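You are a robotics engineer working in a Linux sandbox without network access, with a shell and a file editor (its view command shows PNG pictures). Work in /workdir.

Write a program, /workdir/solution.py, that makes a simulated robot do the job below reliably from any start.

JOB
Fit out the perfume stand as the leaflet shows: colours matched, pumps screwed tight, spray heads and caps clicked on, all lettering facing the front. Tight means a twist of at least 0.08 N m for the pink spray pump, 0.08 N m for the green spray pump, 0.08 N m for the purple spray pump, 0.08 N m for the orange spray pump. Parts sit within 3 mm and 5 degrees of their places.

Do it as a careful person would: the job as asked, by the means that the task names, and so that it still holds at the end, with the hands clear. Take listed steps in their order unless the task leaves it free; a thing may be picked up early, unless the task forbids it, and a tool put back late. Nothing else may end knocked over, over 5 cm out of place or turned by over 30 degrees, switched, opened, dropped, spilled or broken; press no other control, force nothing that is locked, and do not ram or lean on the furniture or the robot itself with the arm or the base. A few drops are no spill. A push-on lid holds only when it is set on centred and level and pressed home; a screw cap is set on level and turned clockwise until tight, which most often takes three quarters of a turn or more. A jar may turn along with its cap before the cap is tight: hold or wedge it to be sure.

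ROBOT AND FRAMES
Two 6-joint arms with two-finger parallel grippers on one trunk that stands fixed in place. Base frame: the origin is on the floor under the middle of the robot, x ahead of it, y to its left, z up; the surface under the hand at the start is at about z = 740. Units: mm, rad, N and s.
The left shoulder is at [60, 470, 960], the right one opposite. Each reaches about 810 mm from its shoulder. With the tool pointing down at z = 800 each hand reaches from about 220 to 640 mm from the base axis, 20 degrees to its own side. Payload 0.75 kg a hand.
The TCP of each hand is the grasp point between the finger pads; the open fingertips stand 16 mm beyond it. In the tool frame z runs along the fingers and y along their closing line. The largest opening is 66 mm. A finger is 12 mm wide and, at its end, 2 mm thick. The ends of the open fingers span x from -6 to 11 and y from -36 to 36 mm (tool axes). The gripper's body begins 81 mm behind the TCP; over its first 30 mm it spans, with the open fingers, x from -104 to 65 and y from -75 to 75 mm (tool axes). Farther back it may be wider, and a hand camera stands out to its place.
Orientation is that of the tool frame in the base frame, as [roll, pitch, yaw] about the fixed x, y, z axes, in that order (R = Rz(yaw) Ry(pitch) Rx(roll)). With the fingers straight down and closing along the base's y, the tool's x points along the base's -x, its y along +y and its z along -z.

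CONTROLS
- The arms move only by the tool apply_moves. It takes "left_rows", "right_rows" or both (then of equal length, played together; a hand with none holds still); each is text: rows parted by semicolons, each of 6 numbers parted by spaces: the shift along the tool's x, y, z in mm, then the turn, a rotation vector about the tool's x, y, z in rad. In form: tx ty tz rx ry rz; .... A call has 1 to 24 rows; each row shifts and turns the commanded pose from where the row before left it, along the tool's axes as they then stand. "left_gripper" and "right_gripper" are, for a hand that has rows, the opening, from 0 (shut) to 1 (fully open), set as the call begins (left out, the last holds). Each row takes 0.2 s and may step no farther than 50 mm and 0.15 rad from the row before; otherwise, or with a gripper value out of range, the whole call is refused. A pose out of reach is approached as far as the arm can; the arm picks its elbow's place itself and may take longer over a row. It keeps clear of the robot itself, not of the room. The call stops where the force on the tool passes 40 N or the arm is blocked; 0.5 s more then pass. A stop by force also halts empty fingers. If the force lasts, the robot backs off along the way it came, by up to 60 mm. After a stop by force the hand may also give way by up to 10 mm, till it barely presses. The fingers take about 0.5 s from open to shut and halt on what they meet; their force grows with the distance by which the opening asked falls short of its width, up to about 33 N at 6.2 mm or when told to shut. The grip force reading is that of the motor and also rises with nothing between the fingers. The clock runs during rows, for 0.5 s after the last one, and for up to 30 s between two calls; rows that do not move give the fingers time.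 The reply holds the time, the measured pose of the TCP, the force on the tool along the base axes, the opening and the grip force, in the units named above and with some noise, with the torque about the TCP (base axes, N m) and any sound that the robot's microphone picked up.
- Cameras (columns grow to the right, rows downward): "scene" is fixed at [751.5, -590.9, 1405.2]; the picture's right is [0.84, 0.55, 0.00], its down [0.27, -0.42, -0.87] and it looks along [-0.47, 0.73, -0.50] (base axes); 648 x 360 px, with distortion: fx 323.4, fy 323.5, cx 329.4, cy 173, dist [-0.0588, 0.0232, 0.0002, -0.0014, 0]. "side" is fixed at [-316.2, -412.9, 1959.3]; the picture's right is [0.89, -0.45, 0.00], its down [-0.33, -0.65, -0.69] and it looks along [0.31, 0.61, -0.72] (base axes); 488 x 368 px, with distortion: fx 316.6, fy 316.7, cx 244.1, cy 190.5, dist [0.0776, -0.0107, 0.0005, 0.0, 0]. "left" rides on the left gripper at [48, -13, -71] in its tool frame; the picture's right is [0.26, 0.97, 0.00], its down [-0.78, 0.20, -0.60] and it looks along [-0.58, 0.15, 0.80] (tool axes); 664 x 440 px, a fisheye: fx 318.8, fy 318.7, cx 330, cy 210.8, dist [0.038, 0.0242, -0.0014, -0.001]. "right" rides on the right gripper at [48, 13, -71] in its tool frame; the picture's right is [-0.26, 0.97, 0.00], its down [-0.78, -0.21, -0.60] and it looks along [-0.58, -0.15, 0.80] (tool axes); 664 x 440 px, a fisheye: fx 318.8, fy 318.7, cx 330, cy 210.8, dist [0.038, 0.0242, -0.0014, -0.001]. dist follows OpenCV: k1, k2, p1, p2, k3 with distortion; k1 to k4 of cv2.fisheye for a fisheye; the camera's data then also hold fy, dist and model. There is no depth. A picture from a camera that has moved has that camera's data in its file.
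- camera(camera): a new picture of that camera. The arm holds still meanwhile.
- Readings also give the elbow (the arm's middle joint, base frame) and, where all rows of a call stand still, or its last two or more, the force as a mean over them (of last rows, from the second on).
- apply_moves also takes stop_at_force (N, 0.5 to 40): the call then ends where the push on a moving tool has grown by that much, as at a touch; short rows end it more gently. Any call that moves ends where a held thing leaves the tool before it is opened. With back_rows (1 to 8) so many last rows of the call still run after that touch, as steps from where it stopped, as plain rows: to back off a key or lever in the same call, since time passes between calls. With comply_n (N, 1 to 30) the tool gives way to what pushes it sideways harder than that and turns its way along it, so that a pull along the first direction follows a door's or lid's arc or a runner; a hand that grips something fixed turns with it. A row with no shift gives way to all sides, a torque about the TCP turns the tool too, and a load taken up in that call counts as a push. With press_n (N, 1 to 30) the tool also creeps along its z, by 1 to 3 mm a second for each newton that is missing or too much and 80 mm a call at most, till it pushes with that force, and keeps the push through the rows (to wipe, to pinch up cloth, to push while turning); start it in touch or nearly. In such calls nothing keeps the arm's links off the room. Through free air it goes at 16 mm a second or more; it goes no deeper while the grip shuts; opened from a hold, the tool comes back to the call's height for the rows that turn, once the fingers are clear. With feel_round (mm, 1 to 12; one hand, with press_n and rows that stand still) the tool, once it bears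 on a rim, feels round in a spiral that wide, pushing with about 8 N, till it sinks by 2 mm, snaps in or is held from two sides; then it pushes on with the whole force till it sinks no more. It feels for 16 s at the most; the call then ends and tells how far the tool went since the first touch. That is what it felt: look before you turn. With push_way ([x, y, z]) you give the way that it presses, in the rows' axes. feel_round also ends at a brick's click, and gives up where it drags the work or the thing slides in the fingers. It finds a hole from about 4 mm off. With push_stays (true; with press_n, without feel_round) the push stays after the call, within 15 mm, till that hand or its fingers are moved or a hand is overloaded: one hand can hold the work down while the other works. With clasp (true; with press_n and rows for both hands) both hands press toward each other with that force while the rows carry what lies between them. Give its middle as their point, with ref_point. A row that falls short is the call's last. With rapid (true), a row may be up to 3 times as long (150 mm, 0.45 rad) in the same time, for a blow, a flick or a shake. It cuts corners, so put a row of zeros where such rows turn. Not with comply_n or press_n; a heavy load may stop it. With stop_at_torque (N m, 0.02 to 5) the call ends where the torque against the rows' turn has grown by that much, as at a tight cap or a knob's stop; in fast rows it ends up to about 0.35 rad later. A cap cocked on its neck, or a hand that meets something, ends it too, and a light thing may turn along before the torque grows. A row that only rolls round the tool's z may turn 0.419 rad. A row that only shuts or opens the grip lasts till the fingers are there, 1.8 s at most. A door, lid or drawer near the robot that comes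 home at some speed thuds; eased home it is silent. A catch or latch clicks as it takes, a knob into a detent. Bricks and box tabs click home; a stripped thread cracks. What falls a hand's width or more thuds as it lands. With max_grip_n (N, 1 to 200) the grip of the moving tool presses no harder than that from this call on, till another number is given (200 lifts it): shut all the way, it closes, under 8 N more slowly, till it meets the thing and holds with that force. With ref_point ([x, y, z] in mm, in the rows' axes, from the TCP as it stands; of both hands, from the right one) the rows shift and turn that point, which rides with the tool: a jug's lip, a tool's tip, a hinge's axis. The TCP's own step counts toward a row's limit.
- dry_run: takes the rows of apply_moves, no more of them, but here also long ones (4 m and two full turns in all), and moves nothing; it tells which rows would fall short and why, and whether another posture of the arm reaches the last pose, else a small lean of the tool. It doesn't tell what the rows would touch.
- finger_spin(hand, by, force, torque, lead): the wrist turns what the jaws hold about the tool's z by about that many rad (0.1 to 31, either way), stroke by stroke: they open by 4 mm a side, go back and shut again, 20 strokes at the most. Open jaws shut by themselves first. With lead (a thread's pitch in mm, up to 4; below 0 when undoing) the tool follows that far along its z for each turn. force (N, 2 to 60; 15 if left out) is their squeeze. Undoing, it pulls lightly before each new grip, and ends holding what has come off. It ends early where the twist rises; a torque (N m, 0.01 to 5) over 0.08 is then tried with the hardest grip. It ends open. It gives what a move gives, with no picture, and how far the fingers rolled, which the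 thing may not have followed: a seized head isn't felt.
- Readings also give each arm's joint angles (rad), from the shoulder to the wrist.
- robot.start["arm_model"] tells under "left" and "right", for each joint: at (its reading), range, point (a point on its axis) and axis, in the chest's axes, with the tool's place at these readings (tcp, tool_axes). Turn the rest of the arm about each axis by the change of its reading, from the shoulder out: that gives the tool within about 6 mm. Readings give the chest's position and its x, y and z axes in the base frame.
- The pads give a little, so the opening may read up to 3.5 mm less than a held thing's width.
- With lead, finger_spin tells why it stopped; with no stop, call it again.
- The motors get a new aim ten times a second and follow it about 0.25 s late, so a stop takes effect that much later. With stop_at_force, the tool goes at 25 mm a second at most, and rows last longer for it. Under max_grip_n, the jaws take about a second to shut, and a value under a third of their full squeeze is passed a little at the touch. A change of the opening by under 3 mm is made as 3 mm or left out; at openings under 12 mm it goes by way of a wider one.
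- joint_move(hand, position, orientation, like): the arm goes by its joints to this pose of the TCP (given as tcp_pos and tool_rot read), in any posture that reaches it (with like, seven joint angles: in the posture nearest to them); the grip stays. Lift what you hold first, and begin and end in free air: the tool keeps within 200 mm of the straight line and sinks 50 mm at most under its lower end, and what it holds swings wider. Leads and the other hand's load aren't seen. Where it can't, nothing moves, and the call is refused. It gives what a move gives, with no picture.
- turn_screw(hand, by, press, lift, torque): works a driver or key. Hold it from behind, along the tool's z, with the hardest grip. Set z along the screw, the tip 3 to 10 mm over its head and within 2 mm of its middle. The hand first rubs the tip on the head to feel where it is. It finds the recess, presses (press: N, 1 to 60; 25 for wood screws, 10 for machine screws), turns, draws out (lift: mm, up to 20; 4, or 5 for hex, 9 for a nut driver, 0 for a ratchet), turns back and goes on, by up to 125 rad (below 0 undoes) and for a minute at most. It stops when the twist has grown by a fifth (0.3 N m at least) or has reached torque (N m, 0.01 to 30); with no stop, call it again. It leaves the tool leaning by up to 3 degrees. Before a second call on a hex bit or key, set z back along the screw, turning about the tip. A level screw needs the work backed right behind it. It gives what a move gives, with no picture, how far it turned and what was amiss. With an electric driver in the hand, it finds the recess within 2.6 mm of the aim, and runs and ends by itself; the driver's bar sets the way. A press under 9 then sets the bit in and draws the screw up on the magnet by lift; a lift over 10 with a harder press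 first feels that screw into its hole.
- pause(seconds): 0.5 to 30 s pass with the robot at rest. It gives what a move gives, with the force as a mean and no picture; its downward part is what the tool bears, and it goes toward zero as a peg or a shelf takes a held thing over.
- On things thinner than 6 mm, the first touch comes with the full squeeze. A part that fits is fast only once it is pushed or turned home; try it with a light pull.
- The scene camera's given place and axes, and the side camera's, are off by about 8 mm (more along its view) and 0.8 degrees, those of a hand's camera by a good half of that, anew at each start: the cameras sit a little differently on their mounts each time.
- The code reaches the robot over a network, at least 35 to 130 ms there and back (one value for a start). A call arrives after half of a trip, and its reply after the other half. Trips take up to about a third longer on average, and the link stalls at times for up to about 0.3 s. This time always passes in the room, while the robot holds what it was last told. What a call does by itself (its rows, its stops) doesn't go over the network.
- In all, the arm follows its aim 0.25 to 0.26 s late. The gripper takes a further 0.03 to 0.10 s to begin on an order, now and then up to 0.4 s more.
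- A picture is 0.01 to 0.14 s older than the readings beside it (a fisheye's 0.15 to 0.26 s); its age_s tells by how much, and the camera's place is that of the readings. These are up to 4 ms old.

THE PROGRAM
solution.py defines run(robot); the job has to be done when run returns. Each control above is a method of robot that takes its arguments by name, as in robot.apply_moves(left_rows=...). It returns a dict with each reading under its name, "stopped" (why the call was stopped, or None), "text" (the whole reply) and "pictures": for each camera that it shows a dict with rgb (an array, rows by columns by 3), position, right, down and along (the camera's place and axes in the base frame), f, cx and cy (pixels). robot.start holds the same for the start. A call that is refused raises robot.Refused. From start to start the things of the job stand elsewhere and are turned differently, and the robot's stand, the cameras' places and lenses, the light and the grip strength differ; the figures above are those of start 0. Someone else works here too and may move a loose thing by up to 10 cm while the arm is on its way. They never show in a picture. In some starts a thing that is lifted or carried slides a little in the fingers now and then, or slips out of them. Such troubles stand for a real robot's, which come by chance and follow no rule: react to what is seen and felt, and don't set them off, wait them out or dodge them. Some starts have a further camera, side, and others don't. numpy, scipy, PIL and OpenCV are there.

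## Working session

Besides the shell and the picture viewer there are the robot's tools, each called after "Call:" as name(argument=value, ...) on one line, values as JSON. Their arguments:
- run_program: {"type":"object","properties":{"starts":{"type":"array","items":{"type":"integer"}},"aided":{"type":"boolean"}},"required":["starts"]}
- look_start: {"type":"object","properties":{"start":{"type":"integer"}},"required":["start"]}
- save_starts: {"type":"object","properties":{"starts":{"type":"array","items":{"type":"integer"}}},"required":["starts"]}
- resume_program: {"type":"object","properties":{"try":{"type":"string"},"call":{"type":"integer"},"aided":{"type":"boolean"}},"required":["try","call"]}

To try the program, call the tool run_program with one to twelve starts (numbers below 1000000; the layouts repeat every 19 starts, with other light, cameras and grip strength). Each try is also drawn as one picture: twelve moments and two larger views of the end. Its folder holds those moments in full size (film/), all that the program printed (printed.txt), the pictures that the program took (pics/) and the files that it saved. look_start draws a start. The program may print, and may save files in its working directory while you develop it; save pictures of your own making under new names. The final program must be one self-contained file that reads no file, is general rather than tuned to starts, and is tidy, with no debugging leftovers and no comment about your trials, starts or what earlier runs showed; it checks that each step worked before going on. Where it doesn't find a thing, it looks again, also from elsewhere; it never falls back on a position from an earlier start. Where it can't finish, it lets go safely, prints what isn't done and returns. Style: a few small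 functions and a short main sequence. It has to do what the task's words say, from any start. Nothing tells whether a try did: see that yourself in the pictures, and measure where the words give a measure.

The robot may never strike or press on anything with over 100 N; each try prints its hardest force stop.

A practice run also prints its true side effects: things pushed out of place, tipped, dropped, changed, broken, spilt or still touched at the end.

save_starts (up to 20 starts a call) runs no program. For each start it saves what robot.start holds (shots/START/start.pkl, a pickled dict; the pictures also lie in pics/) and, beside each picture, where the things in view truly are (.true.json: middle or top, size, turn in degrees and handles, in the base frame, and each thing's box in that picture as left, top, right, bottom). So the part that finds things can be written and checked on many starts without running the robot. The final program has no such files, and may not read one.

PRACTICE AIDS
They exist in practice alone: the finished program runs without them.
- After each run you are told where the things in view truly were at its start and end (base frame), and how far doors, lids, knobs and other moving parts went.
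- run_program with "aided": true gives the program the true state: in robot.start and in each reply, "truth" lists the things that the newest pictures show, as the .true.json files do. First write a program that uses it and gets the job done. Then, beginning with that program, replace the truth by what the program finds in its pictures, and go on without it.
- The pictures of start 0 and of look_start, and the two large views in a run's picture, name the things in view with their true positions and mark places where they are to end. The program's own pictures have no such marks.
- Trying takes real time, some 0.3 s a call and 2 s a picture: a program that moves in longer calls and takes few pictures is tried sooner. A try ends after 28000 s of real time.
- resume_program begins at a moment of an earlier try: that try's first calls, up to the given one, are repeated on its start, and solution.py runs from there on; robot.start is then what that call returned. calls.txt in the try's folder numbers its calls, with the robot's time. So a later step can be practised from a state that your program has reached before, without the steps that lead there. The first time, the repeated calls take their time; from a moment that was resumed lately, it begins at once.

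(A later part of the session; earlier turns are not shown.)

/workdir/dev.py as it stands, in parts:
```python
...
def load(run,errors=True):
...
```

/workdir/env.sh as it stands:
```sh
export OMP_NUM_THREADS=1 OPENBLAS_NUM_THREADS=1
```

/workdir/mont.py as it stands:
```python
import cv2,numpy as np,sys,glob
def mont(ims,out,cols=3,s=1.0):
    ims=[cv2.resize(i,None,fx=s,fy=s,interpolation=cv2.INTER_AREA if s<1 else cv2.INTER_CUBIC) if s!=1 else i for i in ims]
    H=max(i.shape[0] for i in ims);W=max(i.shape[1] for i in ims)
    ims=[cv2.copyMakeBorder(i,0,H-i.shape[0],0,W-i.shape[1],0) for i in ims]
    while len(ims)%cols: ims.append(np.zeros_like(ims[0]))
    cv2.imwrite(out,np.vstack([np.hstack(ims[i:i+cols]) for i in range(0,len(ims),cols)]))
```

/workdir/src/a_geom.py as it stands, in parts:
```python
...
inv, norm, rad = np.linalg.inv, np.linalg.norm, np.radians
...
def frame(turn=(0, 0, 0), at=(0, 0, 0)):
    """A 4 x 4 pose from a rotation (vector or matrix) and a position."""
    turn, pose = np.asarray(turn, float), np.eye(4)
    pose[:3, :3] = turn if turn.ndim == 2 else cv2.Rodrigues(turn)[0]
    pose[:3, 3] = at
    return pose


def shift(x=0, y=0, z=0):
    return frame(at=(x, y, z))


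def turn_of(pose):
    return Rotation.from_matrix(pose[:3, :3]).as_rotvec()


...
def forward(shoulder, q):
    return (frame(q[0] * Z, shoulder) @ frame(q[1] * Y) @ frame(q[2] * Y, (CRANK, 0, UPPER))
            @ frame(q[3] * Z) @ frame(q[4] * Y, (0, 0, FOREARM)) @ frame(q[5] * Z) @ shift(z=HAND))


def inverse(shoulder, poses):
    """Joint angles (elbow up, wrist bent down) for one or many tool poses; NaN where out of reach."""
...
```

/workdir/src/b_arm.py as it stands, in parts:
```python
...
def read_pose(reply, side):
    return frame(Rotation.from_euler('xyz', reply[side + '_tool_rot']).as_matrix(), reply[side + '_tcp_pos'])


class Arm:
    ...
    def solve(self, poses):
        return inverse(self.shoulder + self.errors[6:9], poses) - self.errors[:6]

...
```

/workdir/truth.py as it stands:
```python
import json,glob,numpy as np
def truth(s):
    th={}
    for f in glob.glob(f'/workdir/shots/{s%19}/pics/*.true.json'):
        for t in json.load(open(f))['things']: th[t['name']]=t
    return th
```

View /workdir/v/a.png

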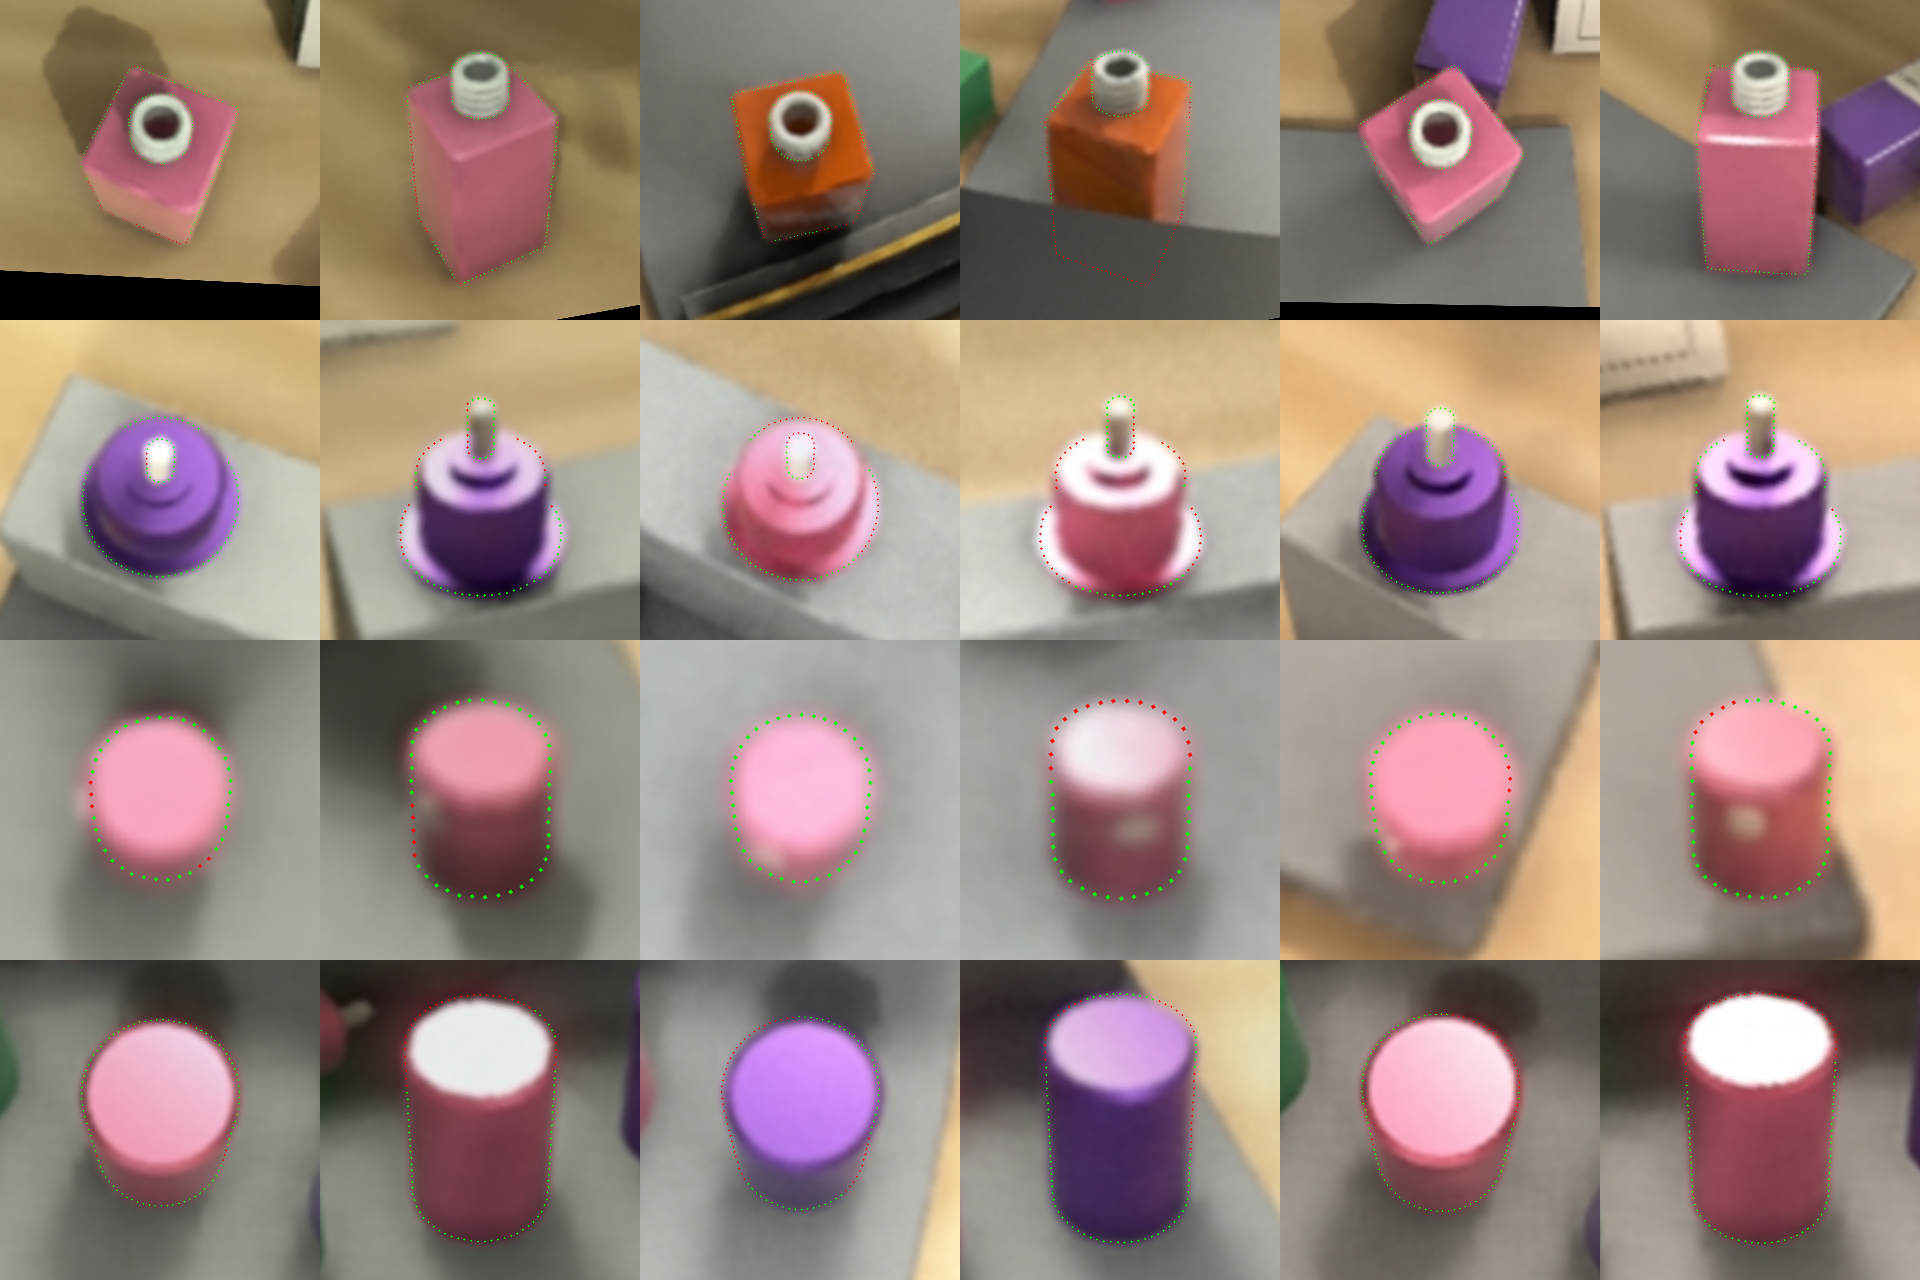

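```bash
cd /workdir; . env.sh
cat exp/e1.py; ls runs/008_start4 runs/008_start7; head -c 1500 runs/008_start4/calls.txt; python - <<'E'
import pickle,glob
for f in glob.glob('/workdir/runs/008_start4/*.pkl'):
    d=pickle.load(open(f,'rb'));print(f,type(d),len(d)); 
    x=d[5] if isinstance(d,list) else d
    print(str(x)[:2500])
E
```

```text
import pickle
def down(yaw=0,pitch=0,roll=0,at=(0,0,0)):
    return frame(rad(yaw)*Z,at)@frame(-rad(pitch)*Y)@frame(rad(roll)*X)@frame(np.diag([-1.,1,-1]))
SH={'left':np.array([60,470,960.]),'right':np.array([60,-470,960.])}
def meas(r,h): return frame(Rotation.from_euler('xyz',r[h+'_tool_rot']).as_matrix(),r[h+'_tcp_pos'])
def run(robot):
    H=('left','right');cmd={h:meas(robot.start,h) for h in H};LOG=[]
    def go(tag,goal,n=None,pad=0,**kw):
        qa={h:inverse(SH[h],cmd[h]) for h in H};qb={h:inverse(SH[h],goal[h]) for h in H}
        if n is None: n=int(max(1,max(np.ceil(abs(qb[h]-qa[h]).max()/.06) for h in H)))
        rows={h:[] for h in H}
        for h in H:
            for i in range(n):
                P=forward(SH[h],qa[h]+(qb[h]-qa[h])*(i+1)/n);D=inv(cmd[h])@P;cmd[h]=P
                rows[h].append(' '.join('%.5f'%v for v in [*D[:3,3],*turn_of(D)]))
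            rows[h]+=['0 0 0 0 0 0']*pad
        for i in range(0,n+pad,24):
            r=robot.apply_moves(**{h+'_rows':';'.join(rows[h][i:i+24]) for h in H},**kw)
        LOG.append((tag,dict(cmd),{k:v for k,v in r.items() if k!='pictures'}))
    base={'left':down(-40,at=(420,170,950)),'right':down(40,at=(420,-170,950))}
    go('go',base)
    for i in range(8): go('zero',cmd.copy())
    for i in range(25): go('down',{h:shift(z=-1.5)@cmd[h] for h in H})
    for i in range(4): go('zero',cmd.copy(),pad=5)
    for i in range(15): go('down3',{h:shift(z=-1.5)@cmd[h] for h in H},n=3)
    for i in range(25): go('side',{h:shift(.3,.4*(1 if h=='left' else -1))@cmd[h] for h in H})
    for i in range(15): go('tiny',{h:shift(z=-.02)@cmd[h] for h in H})
    rng=np.random.default_rng(1)
    for i in range(90):
        g={}
        for h,s in zip(H,(1,-1)):
            while 1:
                r_=rng.uniform(250,720);a=rng.uniform(-50,5)*s
                at=SH[h]+[r_*np.cos(rad(a)),r_*np.sin(rad(a)),rng.uniform(-30,10)]
                P=down(a+rng.uniform(-10,10),rng.uniform(-5,45),rng.uniform(-20,20),at)@frame(rng.uniform(-1,1)*Z)
                if i%3: P=shift(*rng.normal(0,12,3))@cmd[h]@frame(rng.normal(0,.04,3))
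                q=inverse(SH[h],P)
                if (q>LOWEST).all() and (q<HIGHEST).all() and P[1,3]*s>130 and P[0,3]<520 and P[2,3]>900: break
            g[h]=P
        go('rand',g)
    pickle.dump(LOG,open('log.pkl','wb'))
runs/008_start4:
calls.txt
film
film.png
log.pkl
pics
printed.txt
solution.py

runs/008_start7:
calls.txt
film
film.png
log.pkl
pics
printed.txt
solution.py
1 4.0 s apply_moves
2 4.7 s apply_moves
3 5.5 s apply_moves
4 6.2 s apply_moves
5 7.0 s apply_moves
6 7.7 s apply_moves
7 8.5 s apply_moves
8 9.2 s apply_moves
9 10.0 s apply_moves
10 10.8 s apply_moves
11 11.5 s apply_moves
12 12.3 s apply_moves
13 13.0 s apply_moves
14 13.8 s apply_moves
15 14.5 s apply_moves
16 15.3 s apply_moves
17 16.0 s apply_moves
18 16.8 s apply_moves
19 17.5 s apply_moves
20 18.3 s apply_moves
21 19.1 s apply_moves
22 19.8 s apply_moves
23 20.6 s apply_moves
24 21.3 s apply_moves
25 22.1 s apply_moves
26 22.8 s apply_moves
27 23.6 s apply_moves
28 24.3 s apply_moves
29 25.1 s apply_moves
30 26.0 s apply_moves
31 26.8 s apply_moves
32 27.5 s apply_moves
33 28.3 s apply_moves
34 29.1 s apply_moves
35 30.8 s apply_moves
36 32.6 s apply_moves
37 34.3 s apply_moves
38 36.1 s apply_moves
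39 37.2 s apply_moves
40 38.4 s apply_moves
41 39.5 s apply_moves
42 40.7 s apply_moves
43 41.9 s apply_moves
44 43.0 s apply_moves
45 44.2 s apply_moves
46 45.3 s apply_moves
47 46.5 s apply_moves
48 47.6 s apply_moves
49 48.8 s apply_moves
50 50.0 s apply_moves
51 51.1 s apply_moves
52 52.2 s apply_moves
53 53.4 s apply_moves
54 54.2 s apply_moves
55 54.9 s apply_moves
56 55.7 s apply_moves
57 56.4 s apply_moves
58 57.2 s apply_moves
59 58.0 s apply_moves
60 58.7 s apply_moves
61 59.5 s apply_moves
62 60.2 s apply_moves
63 61.0 s apply_moves
64 61.7 s apply_moves
65 62.5 s apply_moves
66 63.2 s apply_moves
67 64.0 s apply_moves
68 64.7 s apply_moves
69 65.5 s apply_moves/workdir/runs/008_start4/log.pkl <class 'list'> 183
('zero', {'left': array([[-7.66044443e-01,  6.42787610e-01, -3.21977668e-16,
         4.20000000e+02],
       [ 6.42787610e-01,  7.66044443e-01,  2.90587500e-16,
         1.70000000e+02],
       [ 4.64197193e-16, -1.57522422e-18, -1.00000000e+00,
         9.50000000e+02],
       [ 0.00000000e+00,  0.00000000e+00,  0.00000000e+00,
         1.00000000e+00]]), 'right': array([[-7.66044443e-01, -6.42787610e-01, -3.27118887e-16,
         4.20000000e+02],
       [-6.42787610e-01,  7.66044443e-01, -2.85446282e-16,
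        -1.70000000e+02],
       [ 4.64197193e-16,  1.57522422e-18, -1.00000000e+00,
         9.50000000e+02],
       [ 0.00000000e+00,  0.00000000e+00,  0.00000000e+00,
         1.00000000e+00]])}, {'stopped': None, 'text': "time: 7.7\nleft_tcp_pos: [419.7, 168.7, 939.7]\nleft_tool_rot: [-3.133, -0.021, 2.44]\nleft_contact_force: [12.9, -10.3, 0.9]\nleft_mean force: [13.29, -10.98, 0.7]\nleft_wrist_torque: [0.14, 0.22, 0.0]\nleft_opening: 65.9\nleft_gripper_force: 0.0\nleft_joint angles: [0.693, 0.436, 0.0, 1.361, 0.009, 1.365, -0.01]\nleft_elbow: [198.9, 354.0, 1206.8]\nright_tcp_pos: [420.4, -171.9, 950.0]\nright_tool_rot: [-3.133, -0.002, -2.448]\nright_contact_force: [-6.4, -5.9, -1.2]\nright_mean force: [-6.77, -6.14, -0.34]\nright_wrist_torque: [-0.03, 0.19, -0.01]\nright_opening: 65.9\nright_gripper_force: 0.2\nright_joint angles: [0.695, 0.412, 0.0, 1.365, -0.009, 1.368, 0.003]\nright_elbow: [194.1, -357.9, 1210.9]\nleft joints allow a turn about the tool's z of: [2.967, -2.967]\nright joints allow a turn about the tool's z of: [2.967, -2.967]\nchest position: [0.1, -0.1, 960.0]\nchest axes: [[1.0, 0.0, 0.0], [0.0, 1.0, 0.0], [0.0, 0.0, 1.0]]", 'time': 7.7, 'left_tcp_pos': [419.7, 168.7, 939.7], 'left_tool_rot': [-3.133, -0.021, 2.44], 'left_contact_force': [12.9, -10.3, 0.9], 'left_mean force': [13.29, -10.98, 0.7], 'left_wrist_torque': [0.14, 0.22, 0.0], 'left_opening': 65.9, 'left_gripper_force': 0.0, 'left_joint angles': [0.693, 0.436, 0.0, 1.361, 0.009, 1.365, -0.01], 'left_elbow': [198.9, 354.0, 1206.8], 'right_tcp_pos': [420.4, -171.9, 950.0], 'right_tool_rot': [-3.133, -0.002, -2.448], 'right_contact_force': [-6.4, -5.9, -1.2], 'right_mean force': [-6.77, -6.14, -0.34], 'right_wrist_torque': [-0.03, 0.19, -0.01], 'right_opening': 65.9, 'right_gripper_force':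 0.2, 'right_joint angles': [0.695, 0.412, 0.0, 1.365, -0.009, 1.368, 0.003], 'right_elbow': [194.1, -357.9, 1210.9], "left joints allow a turn about the tool's z of": [2.967, -2.967
```

```bash
cd /workdir; . env.sh; cat > t8.py <<'E'
from dev import *
def jac(sh,q):
    P=forward(sh,q);J=[]
    for e in np.eye(6):
        Q=forward(sh,q+1e-5*e);J.append(np.r_[(Q[:3,3]-P[:3,3])/1000,turn_of(Q@inv(P))]/1e-5)
    return np.array(J)
for s in (4,7):
  L=pickle.load(open(f'runs/008_start{s}/log.pkl','rb'))
  for h,sg in (('left',1),('right',-1)):
    sh=np.array([60,470*sg,960.]);A=[];T=[];R=[]
    for tag,cmd,r in L:
        if tag!='rand': continue
        q=inverse(sh,read_pose(r,h));qa=inverse(sh,cmd[h]);A.append(qa-q)
        T.append(jac(sh,q)@np.r_[r[h+'_contact_force'],r[h+'_wrist_torque']]);R.append(norm(read_pose(r,h)[:2,3]-sh[:2]))
    A=np.array(A);T=np.array(T);R=np.array(R)
    for j in range(6):
        M=np.c_[A[:,j],np.ones(len(A)),(R-450)/100];c=np.linalg.lstsq(M,-T[:,j],rcond=None)[0]
        print(s,h,j,'K,off,slope',c,'resid Nm %.3f'%np.std(M@c+T[:,j]),'-> mrad %.1f'%(1000*np.std(M@c+T[:,j])/c[0]),'sdT %.2f'%T[:,j].std())
E
timeout 300 python t8.py
```

```text
4 left 0 K,off,slope [39.09  0.   -0.17] resid Nm 0.474 -> mrad 12.1 sdT 0.51
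4 left 1 K,off,slope [14.94 -0.7  -0.21] resid Nm 1.046 -> mrad 70.0 sdT 1.07
4 left 2 K,off,slope [294.4   -0.33  -0.98] resid Nm 1.611 -> mrad 5.5 sdT 3.13
4 left 3 K,off,slope [-0.96  0.11  0.07] resid Nm 0.256 -> mrad -265.8 sdT 0.26
4 left 4 K,off,slope [-60.01  -0.98  -1.03] resid Nm 1.453 -> mrad -24.2 sdT 1.61
4 left 5 K,off,slope [ 0.8   0.01 -0.  ] resid Nm 0.047 -> mrad 58.6 sdT 0.05
4 right 0 K,off,slope [26.75 -0.07 -0.07] resid Nm 0.613 -> mrad 22.9 sdT 0.62
4 right 1 K,off,slope [-3.9  -0.7  -0.28] resid Nm 1.108 -> mrad -284.2 sdT 1.13
4 right 2 K,off,slope [342.14  -1.76  -0.51] resid Nm 1.529 -> mrad 4.5 sdT 3.43
4 right 3 K,off,slope [ 1.15 -0.03 -0.01] resid Nm 0.278 -> mrad 243.0 sdT 0.28
4 right 4 K,off,slope [-70.58  -0.78  -0.87] resid Nm 1.858 -> mrad -26.3 sdT 1.96
4 right 5 K,off,slope [-1.95 -0.   -0.  ] resid Nm 0.051 -> mrad -26.4 sdT 0.05
7 left 0 K,off,slope [23.56 -0.09 -0.13] resid Nm 0.522 -> mrad 22.2 sdT 0.54
7 left 1 K,off,slope [18.23 -0.65 -0.24] resid Nm 1.018 -> mrad 55.8 sdT 1.05
7 left 2 K,off,slope [313.96  -0.46  -0.76] resid Nm 1.396 -> mrad 4.4 sdT 3.06
7 left 3 K,off,slope [0.04 0.06 0.04] resid Nm 0.250 -> mrad 5905.1 sdT 0.25
7 left 4 K,off,slope [-74.36  -1.07  -1.09] resid Nm 1.336 -> mrad -18.0 sdT 1.54
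7 left 5 K,off,slope [-0.2  -0.02 -0.01] resid Nm 0.049 -> mrad -246.6 sdT 0.05
7 right 0 K,off,slope [26.96 -0.12 -0.  ] resid Nm 0.548 -> mrad 20.3 sdT 0.56
7 right 1 K,off,slope [ 5.6 -0.7 -0.3] resid Nm 0.949 -> mrad 169.4 sdT 0.97
7 right 2 K,off,slope [309.09  -1.1   -1.09] resid Nm 1.527 -> mrad 4.9 sdT 3.13
7 right 3 K,off,slope [ 0.2  -0.01  0.02] resid Nm 0.267 -> mrad 1326.7 sdT 0.27
7 right 4 K,off,slope [-68.05  -0.48  -0.92] resid Nm 1.714 -> mrad -25.2 sdT 1.85
7 right 5 K,off,slope [0.9 0.  0. ] resid Nm 0.038 -> mrad 42.8 sdT 0.04
```

```bash
cd /workdir; . env.sh; cat >> t8.py <<'E'
print()
for s in (4,7):
  L=pickle.load(open(f'runs/008_start{s}/log.pkl','rb'))
  for h,sg in (('left',1),('right',-1)):
    sh=np.array([60,470*sg,960.]);rows={'inv':[],'pinv':[],'tq':[]};F=[];M=[]
    for tag,cmd,r in L:
        if tag!='rand': continue
        q=inverse(sh,read_pose(r,h));d=inverse(sh,cmd[h])-q;J=jac(sh,q)
        if abs(q[4])<.6: continue
        W=inv(J);Wp=np.linalg.pinv(J[:,:3])
        for k,w in (('inv',W[:3]),('pinv',Wp),('tq',W[3:])): rows[k].append(np.c_[w*d,w[:,1:3]])
        F.append(r[h+'_contact_force']);M.append(r[h+'_wrist_torque'])
    for k in rows:
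        A=np.vstack(rows[k]);y=-np.ravel(M if k=='tq' else F);c=np.linalg.lstsq(A,y,rcond=None)[0];print(s,h,k,c,'resid %.2f of %.2f'%(np.std(A@c-y),y.std()))
E
timeout 300 python t8.py | tail -12
```

```text
4 left inv [ 35.28 124.61 148.1   -3.72  10.15  -9.78  -0.41   0.03] resid 2.29 of 5.83
4 left pinv [ 9.11e+01  9.08e+01  3.81e+02  6.68e+01  9.08e+01 -1.65e+12 -3.74e-01  6.52e-01] resid 3.38 of 5.83
4 left tq [ 3.18  3.39  5.34 -0.69 20.38  0.24 -0.06 -0.  ] resid 0.13 of 0.17
4 right inv [ 30.02 108.7  124.47 -37.04   1.24  -3.34   0.05  -1.23] resid 3.00 of 6.89
4 right pinv [ 30.01  74.37 489.37  50.73 134.04  -0.    -0.45  -1.76] resid 3.83 of 6.89
4 right tq [ 7.7  -4.43  6.09  1.53 25.55 -1.48  0.35  0.03] resid 0.11 of 0.18
7 left inv [ 36.01 105.96 153.68   1.57  25.22 -13.68  -0.14  -0.09] resid 2.30 of 5.62
7 left pinv [ 61.74  79.18 382.13  60.44  24.21   0.    -0.3    0.1 ] resid 3.09 of 5.62
7 left tq [-0.15 -1.34  7.24 -0.07 26.74 -0.11  0.03  0.07] resid 0.13 of 0.18
7 right inv [ 22.78 130.52  66.76   5.87  -6.95  -8.39   0.23  -0.79] resid 3.26 of 6.57
7 right pinv [ 59.97  86.23 430.94  63.03 129.65   0.    -0.1   -0.57] resid 3.89 of 6.57
7 right tq [-4.03  3.43 -2.51  0.65 23.11 -0.06  0.21  0.04] resid 0.12 of 0.17
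```

```bash
cd /workdir; . env.sh; cat > t8.py <<'E'
from dev import *
from scipy.optimize import least_squares as ls
def jac(sh,q):
    P=forward(sh,q);J=[]
    for e in np.eye(6):
        Q=forward(sh,q+1e-5*e);J.append(np.r_[(Q[:3,3]-P[:3,3])/1000,turn_of(Q@inv(P))]/1e-5)
    return np.array(J)
for s in (4,7):
  L=pickle.load(open(f'runs/008_start{s}/log.pkl','rb'))
  for h,sg in (('left',1),('right',-1)):
    sh=np.array([60,470*sg,960.]);Js=[];D=[];W=[]
    for tag,cmd,r in L:
        if tag!='rand': continue
        q=inverse(sh,read_pose(r,h));d=inverse(sh,cmd[h])-q
        if abs(q[4])<.6: continue
        Js.append(jac(sh,q));D.append(d);W.append(np.r_[r[h+'_contact_force'],r[h+'_wrist_torque']])
    Js=np.array(Js);D=np.array(D);W=np.array(W)
    def model(p,mode):
        tau=-(D-p[6:12]/1000)*p[:6]
        if mode==0:
            lam=np.r_[[p[12]]*3,[p[13]]*3]**2
            return np.linalg.solve(Js.transpose(0,2,1)@Js+np.diag(lam),(Js.transpose(0,2,1)@tau[...,None]))[...,0]
        w=np.linalg.solve(Js,tau[...,None])[...,0]
        return w*np.r_[[p[12]]*3,[p[13]]*3]
    for mode in (0,1):
        r=ls(lambda p:np.r_[((model(p,mode)-W)*[1,1,1,10,10,10]).ravel(),(p[6:12])/20],[43,265,227,78,37,10,0,0,0,0,0,0,.05,.05] if mode==0 else [43,265,227,78,37,10,0,0,0,0,0,0,1,1])
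        print(s,h,mode,r.x,(model(r.x,mode)-W).std(0))
    T=np.einsum('nij,nj->ni',Js[:,:,:3],W[:,:3])
    print('   J^T F vs lag',np.array([np.corrcoef(T[:,j],D[:,j])[0,1] for j in range(5)]),np.array([np.polyfit(D[:,j],-T[:,j],1)[0] for j in range(5)]))
E
timeout 300 python t8.py 2>&1| tail -12
```

```text
4 left 0 [ 9.04 37.4  33.54 13.45 10.49  4.9  -3.36  1.81  1.73  1.51  2.95  5.98  0.    0.76] [7.19 3.23 2.93 0.15 0.22 0.07]
4 left 1 [ 9.99 32.88 38.5  -1.44  7.3  -1.1  -3.29  2.99 -0.31  2.3   0.71  3.66  3.78  0.28] [3.07 1.58 1.94 0.13 0.21 0.07]
   J^T F vs lag [-0.28 -0.07 -0.81  0.17  0.2 ] [ 35.89   5.93 313.83  -5.16 -56.62]
4 right 0 [ 1.26 62.15 79.3  49.71 27.28 19.51 -1.23 -0.46  3.44  1.47  1.43  5.23 -0.    1.15] [7.08 5.1  3.3  0.19 0.25 0.09]
4 right 1 [121.67 282.16 335.51 -26.56 -14.02 -45.3   14.03  -1.71   8.67   8.09  31.49  31.82   0.38   0.02] [3.78 2.9  1.85 0.16 0.23 0.08]
   J^T F vs lag [-0.14  0.19 -0.88  0.    0.28] [  18.14  -18.63  366.85   -0.17 -101.27]
7 left 0 [15.92 36.47 48.21 21.91 20.19 11.16 -3.88  1.1   2.39  2.31  4.03  3.12 -0.    0.89] [6.6  3.29 2.84 0.17 0.23 0.07]
7 left 1 [129.38 408.64 585.02  69.19 175.78 -58.79  -3.04   0.11  -0.13  22.98  -1.57  -7.37   0.26   0.02] [3.12 1.75 1.77 0.14 0.24 0.08]
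   J^T F vs lag [-0.2  -0.12 -0.85  0.15  0.3 ] [ 27.7    9.72 330.72  -4.73 -85.69]
7 right 0 [ -0.64  84.72 119.9   51.66  31.47  42.95  16.51  -1.86   3.99 -11.63  10.39   2.08  -0.     1.51] [5.93 4.49 3.17 0.19 0.22 0.1 ]
7 right 1 [ 66.58 289.68 153.51   7.02 -21.63  -8.21   6.02  -5.1    5.27   6.87  45.86   3.91   0.45   0.02] [3.9  3.09 2.64 0.15 0.22 0.08]
   J^T F vs lag [-0.19  0.14 -0.83  0.06  0.27] [ 20.27 -11.37 316.86  -1.68 -86.02]
```

```bash
cd /workdir; . env.sh; cat > t8.py <<'E'
from dev import *
from scipy.optimize import least_squares as ls
def jac(sh,q):
    P=forward(sh,q);J=[]
    for e in np.eye(6):
        Q=forward(sh,q+1e-5*e);J.append(np.r_[(Q[:3,3]-P[:3,3])/1000,turn_of(Q@inv(P))]/1e-5)
    return np.array(J)
for s in (4,7):
  L=pickle.load(open(f'runs/008_start{s}/log.pkl','rb'))
  for h,sg in (('left',1),('right',-1)):
    sh=np.array([60,470*sg,960.]);Js=[];C=[];Q=[];W=[]
    for tag,cmd,r in L:
        if tag!='rand': continue
        q=inverse(sh,read_pose(r,h))
        if abs(q[4])<.6: continue
        Js.append(jac(sh,q));C.append(cmd[h]);Q.append(q);W.append(np.r_[r[h+'_contact_force'],r[h+'_wrist_torque']])
    Js=np.array(Js);C=np.array(C);Q=np.array(Q);W=np.array(W);c0=shift(400,200*sg,950)
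    Dof=lambda p:inverse(sh,c0@frame(p[:3]/1000,p[3:6])@inv(c0)@C)-Q
    p=ls(lambda p:(Dof(p)*1000/[3,20,8,4,5,4]).ravel(),np.zeros(6)).x;D=Dof(p)
    T=np.einsum('nij,nj->ni',Js,W)
    print(s,h,p,'sd',D.std(0)*1000);print('   corr',np.array([np.corrcoef(T[:,j],D[:,j])[0,1] for j in range(6)]),np.array([np.polyfit(D[:,j],-T[:,j],1)[0] for j in range(6)]),T.std(0))
    Wi=inv(Js)*D[:,None,:]
    for nm,sl in (('F',slice(0,3)),('M',slice(3,6))):
        A=np.concatenate([Wi[:,sl],inv(Js)[:,sl,1:3]],2).reshape(-1,8);y=-W[:,sl].ravel();c=np.linalg.lstsq(A,y,rcond=None)[0];print('  ',nm,c,'%.2f of %.2f'%(np.std(A@c-y),y.std()))
E
timeout 300 python t8.py 2>&1| tail -22
```

```text
4 left [-19.04  -6.3   -1.13   0.06  -1.69   6.13] sd [ 4.01 13.44  8.57  4.33  5.91  5.58]
   corr [-0.41 -0.11 -0.85  0.07  0.21 -0.18] [ 54.85   8.58 316.    -4.32 -60.31   1.37] [0.53 1.05 3.2  0.28 1.73 0.04]
   F [ 44.16 126.04 149.58  -0.45  18.73  -5.26   0.59   0.02] 2.19 of 5.83
   M [ 8.13  2.69  1.57  2.18 26.88  0.21  0.09 -0.04] 0.12 of 0.17
4 right [ 0.81 -9.99  0.44  1.21 -0.18  4.27] sd [ 4.34 13.91  9.23  6.15  6.1   7.32]
   corr [-0.16  0.2  -0.92 -0.07  0.24  0.06] [ 20.78 -16.96 357.5    3.07 -83.61  -0.36] [0.55 1.19 3.59 0.29 2.11 0.05]
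   F [ 35.08  98.91 121.8  -15.46 -16.92  -7.48   0.68  -0.01] 2.78 of 6.89
   M [ 6.48 -4.57  4.7   3.4  24.57 -1.84  0.33  0.21] 0.11 of 0.18
7 left [-14.61  -4.8   -2.     0.07  -1.56   4.77] sd [ 4.16 13.93  8.37  5.32  5.68  5.97]
   corr [-0.35 -0.16 -0.88 -0.02  0.28  0.08] [ 48.35  12.08 326.55   0.99 -80.98  -0.58] [0.57 1.04 3.09 0.26 1.65 0.04]
   F [ 40.17 106.14 152.83   9.96  30.76 -11.28   0.39   0.04] 2.25 of 5.62
   M [ 5.32 -2.08  3.64  3.82 33.02 -1.3   0.15  0.07] 0.11 of 0.18
7 right [17.73 -6.27  0.61  0.42  1.44  6.53] sd [ 4.77 14.53  8.59  5.47  6.13  7.59]
   corr [-0.24  0.1  -0.91  0.1   0.24 -0.23] [ 25.17  -6.72 345.8   -5.05 -78.3    1.1 ] [0.5  1.01 3.27 0.27 2.   0.04]
   F [ 19.9   99.25 116.47   9.08   7.73   2.79   0.8   -0.14] 2.52 of 6.57
   M [ 0.23  0.38 -0.23  3.55 27.17 -0.45  0.29  0.09] 0.10 of 0.17
```

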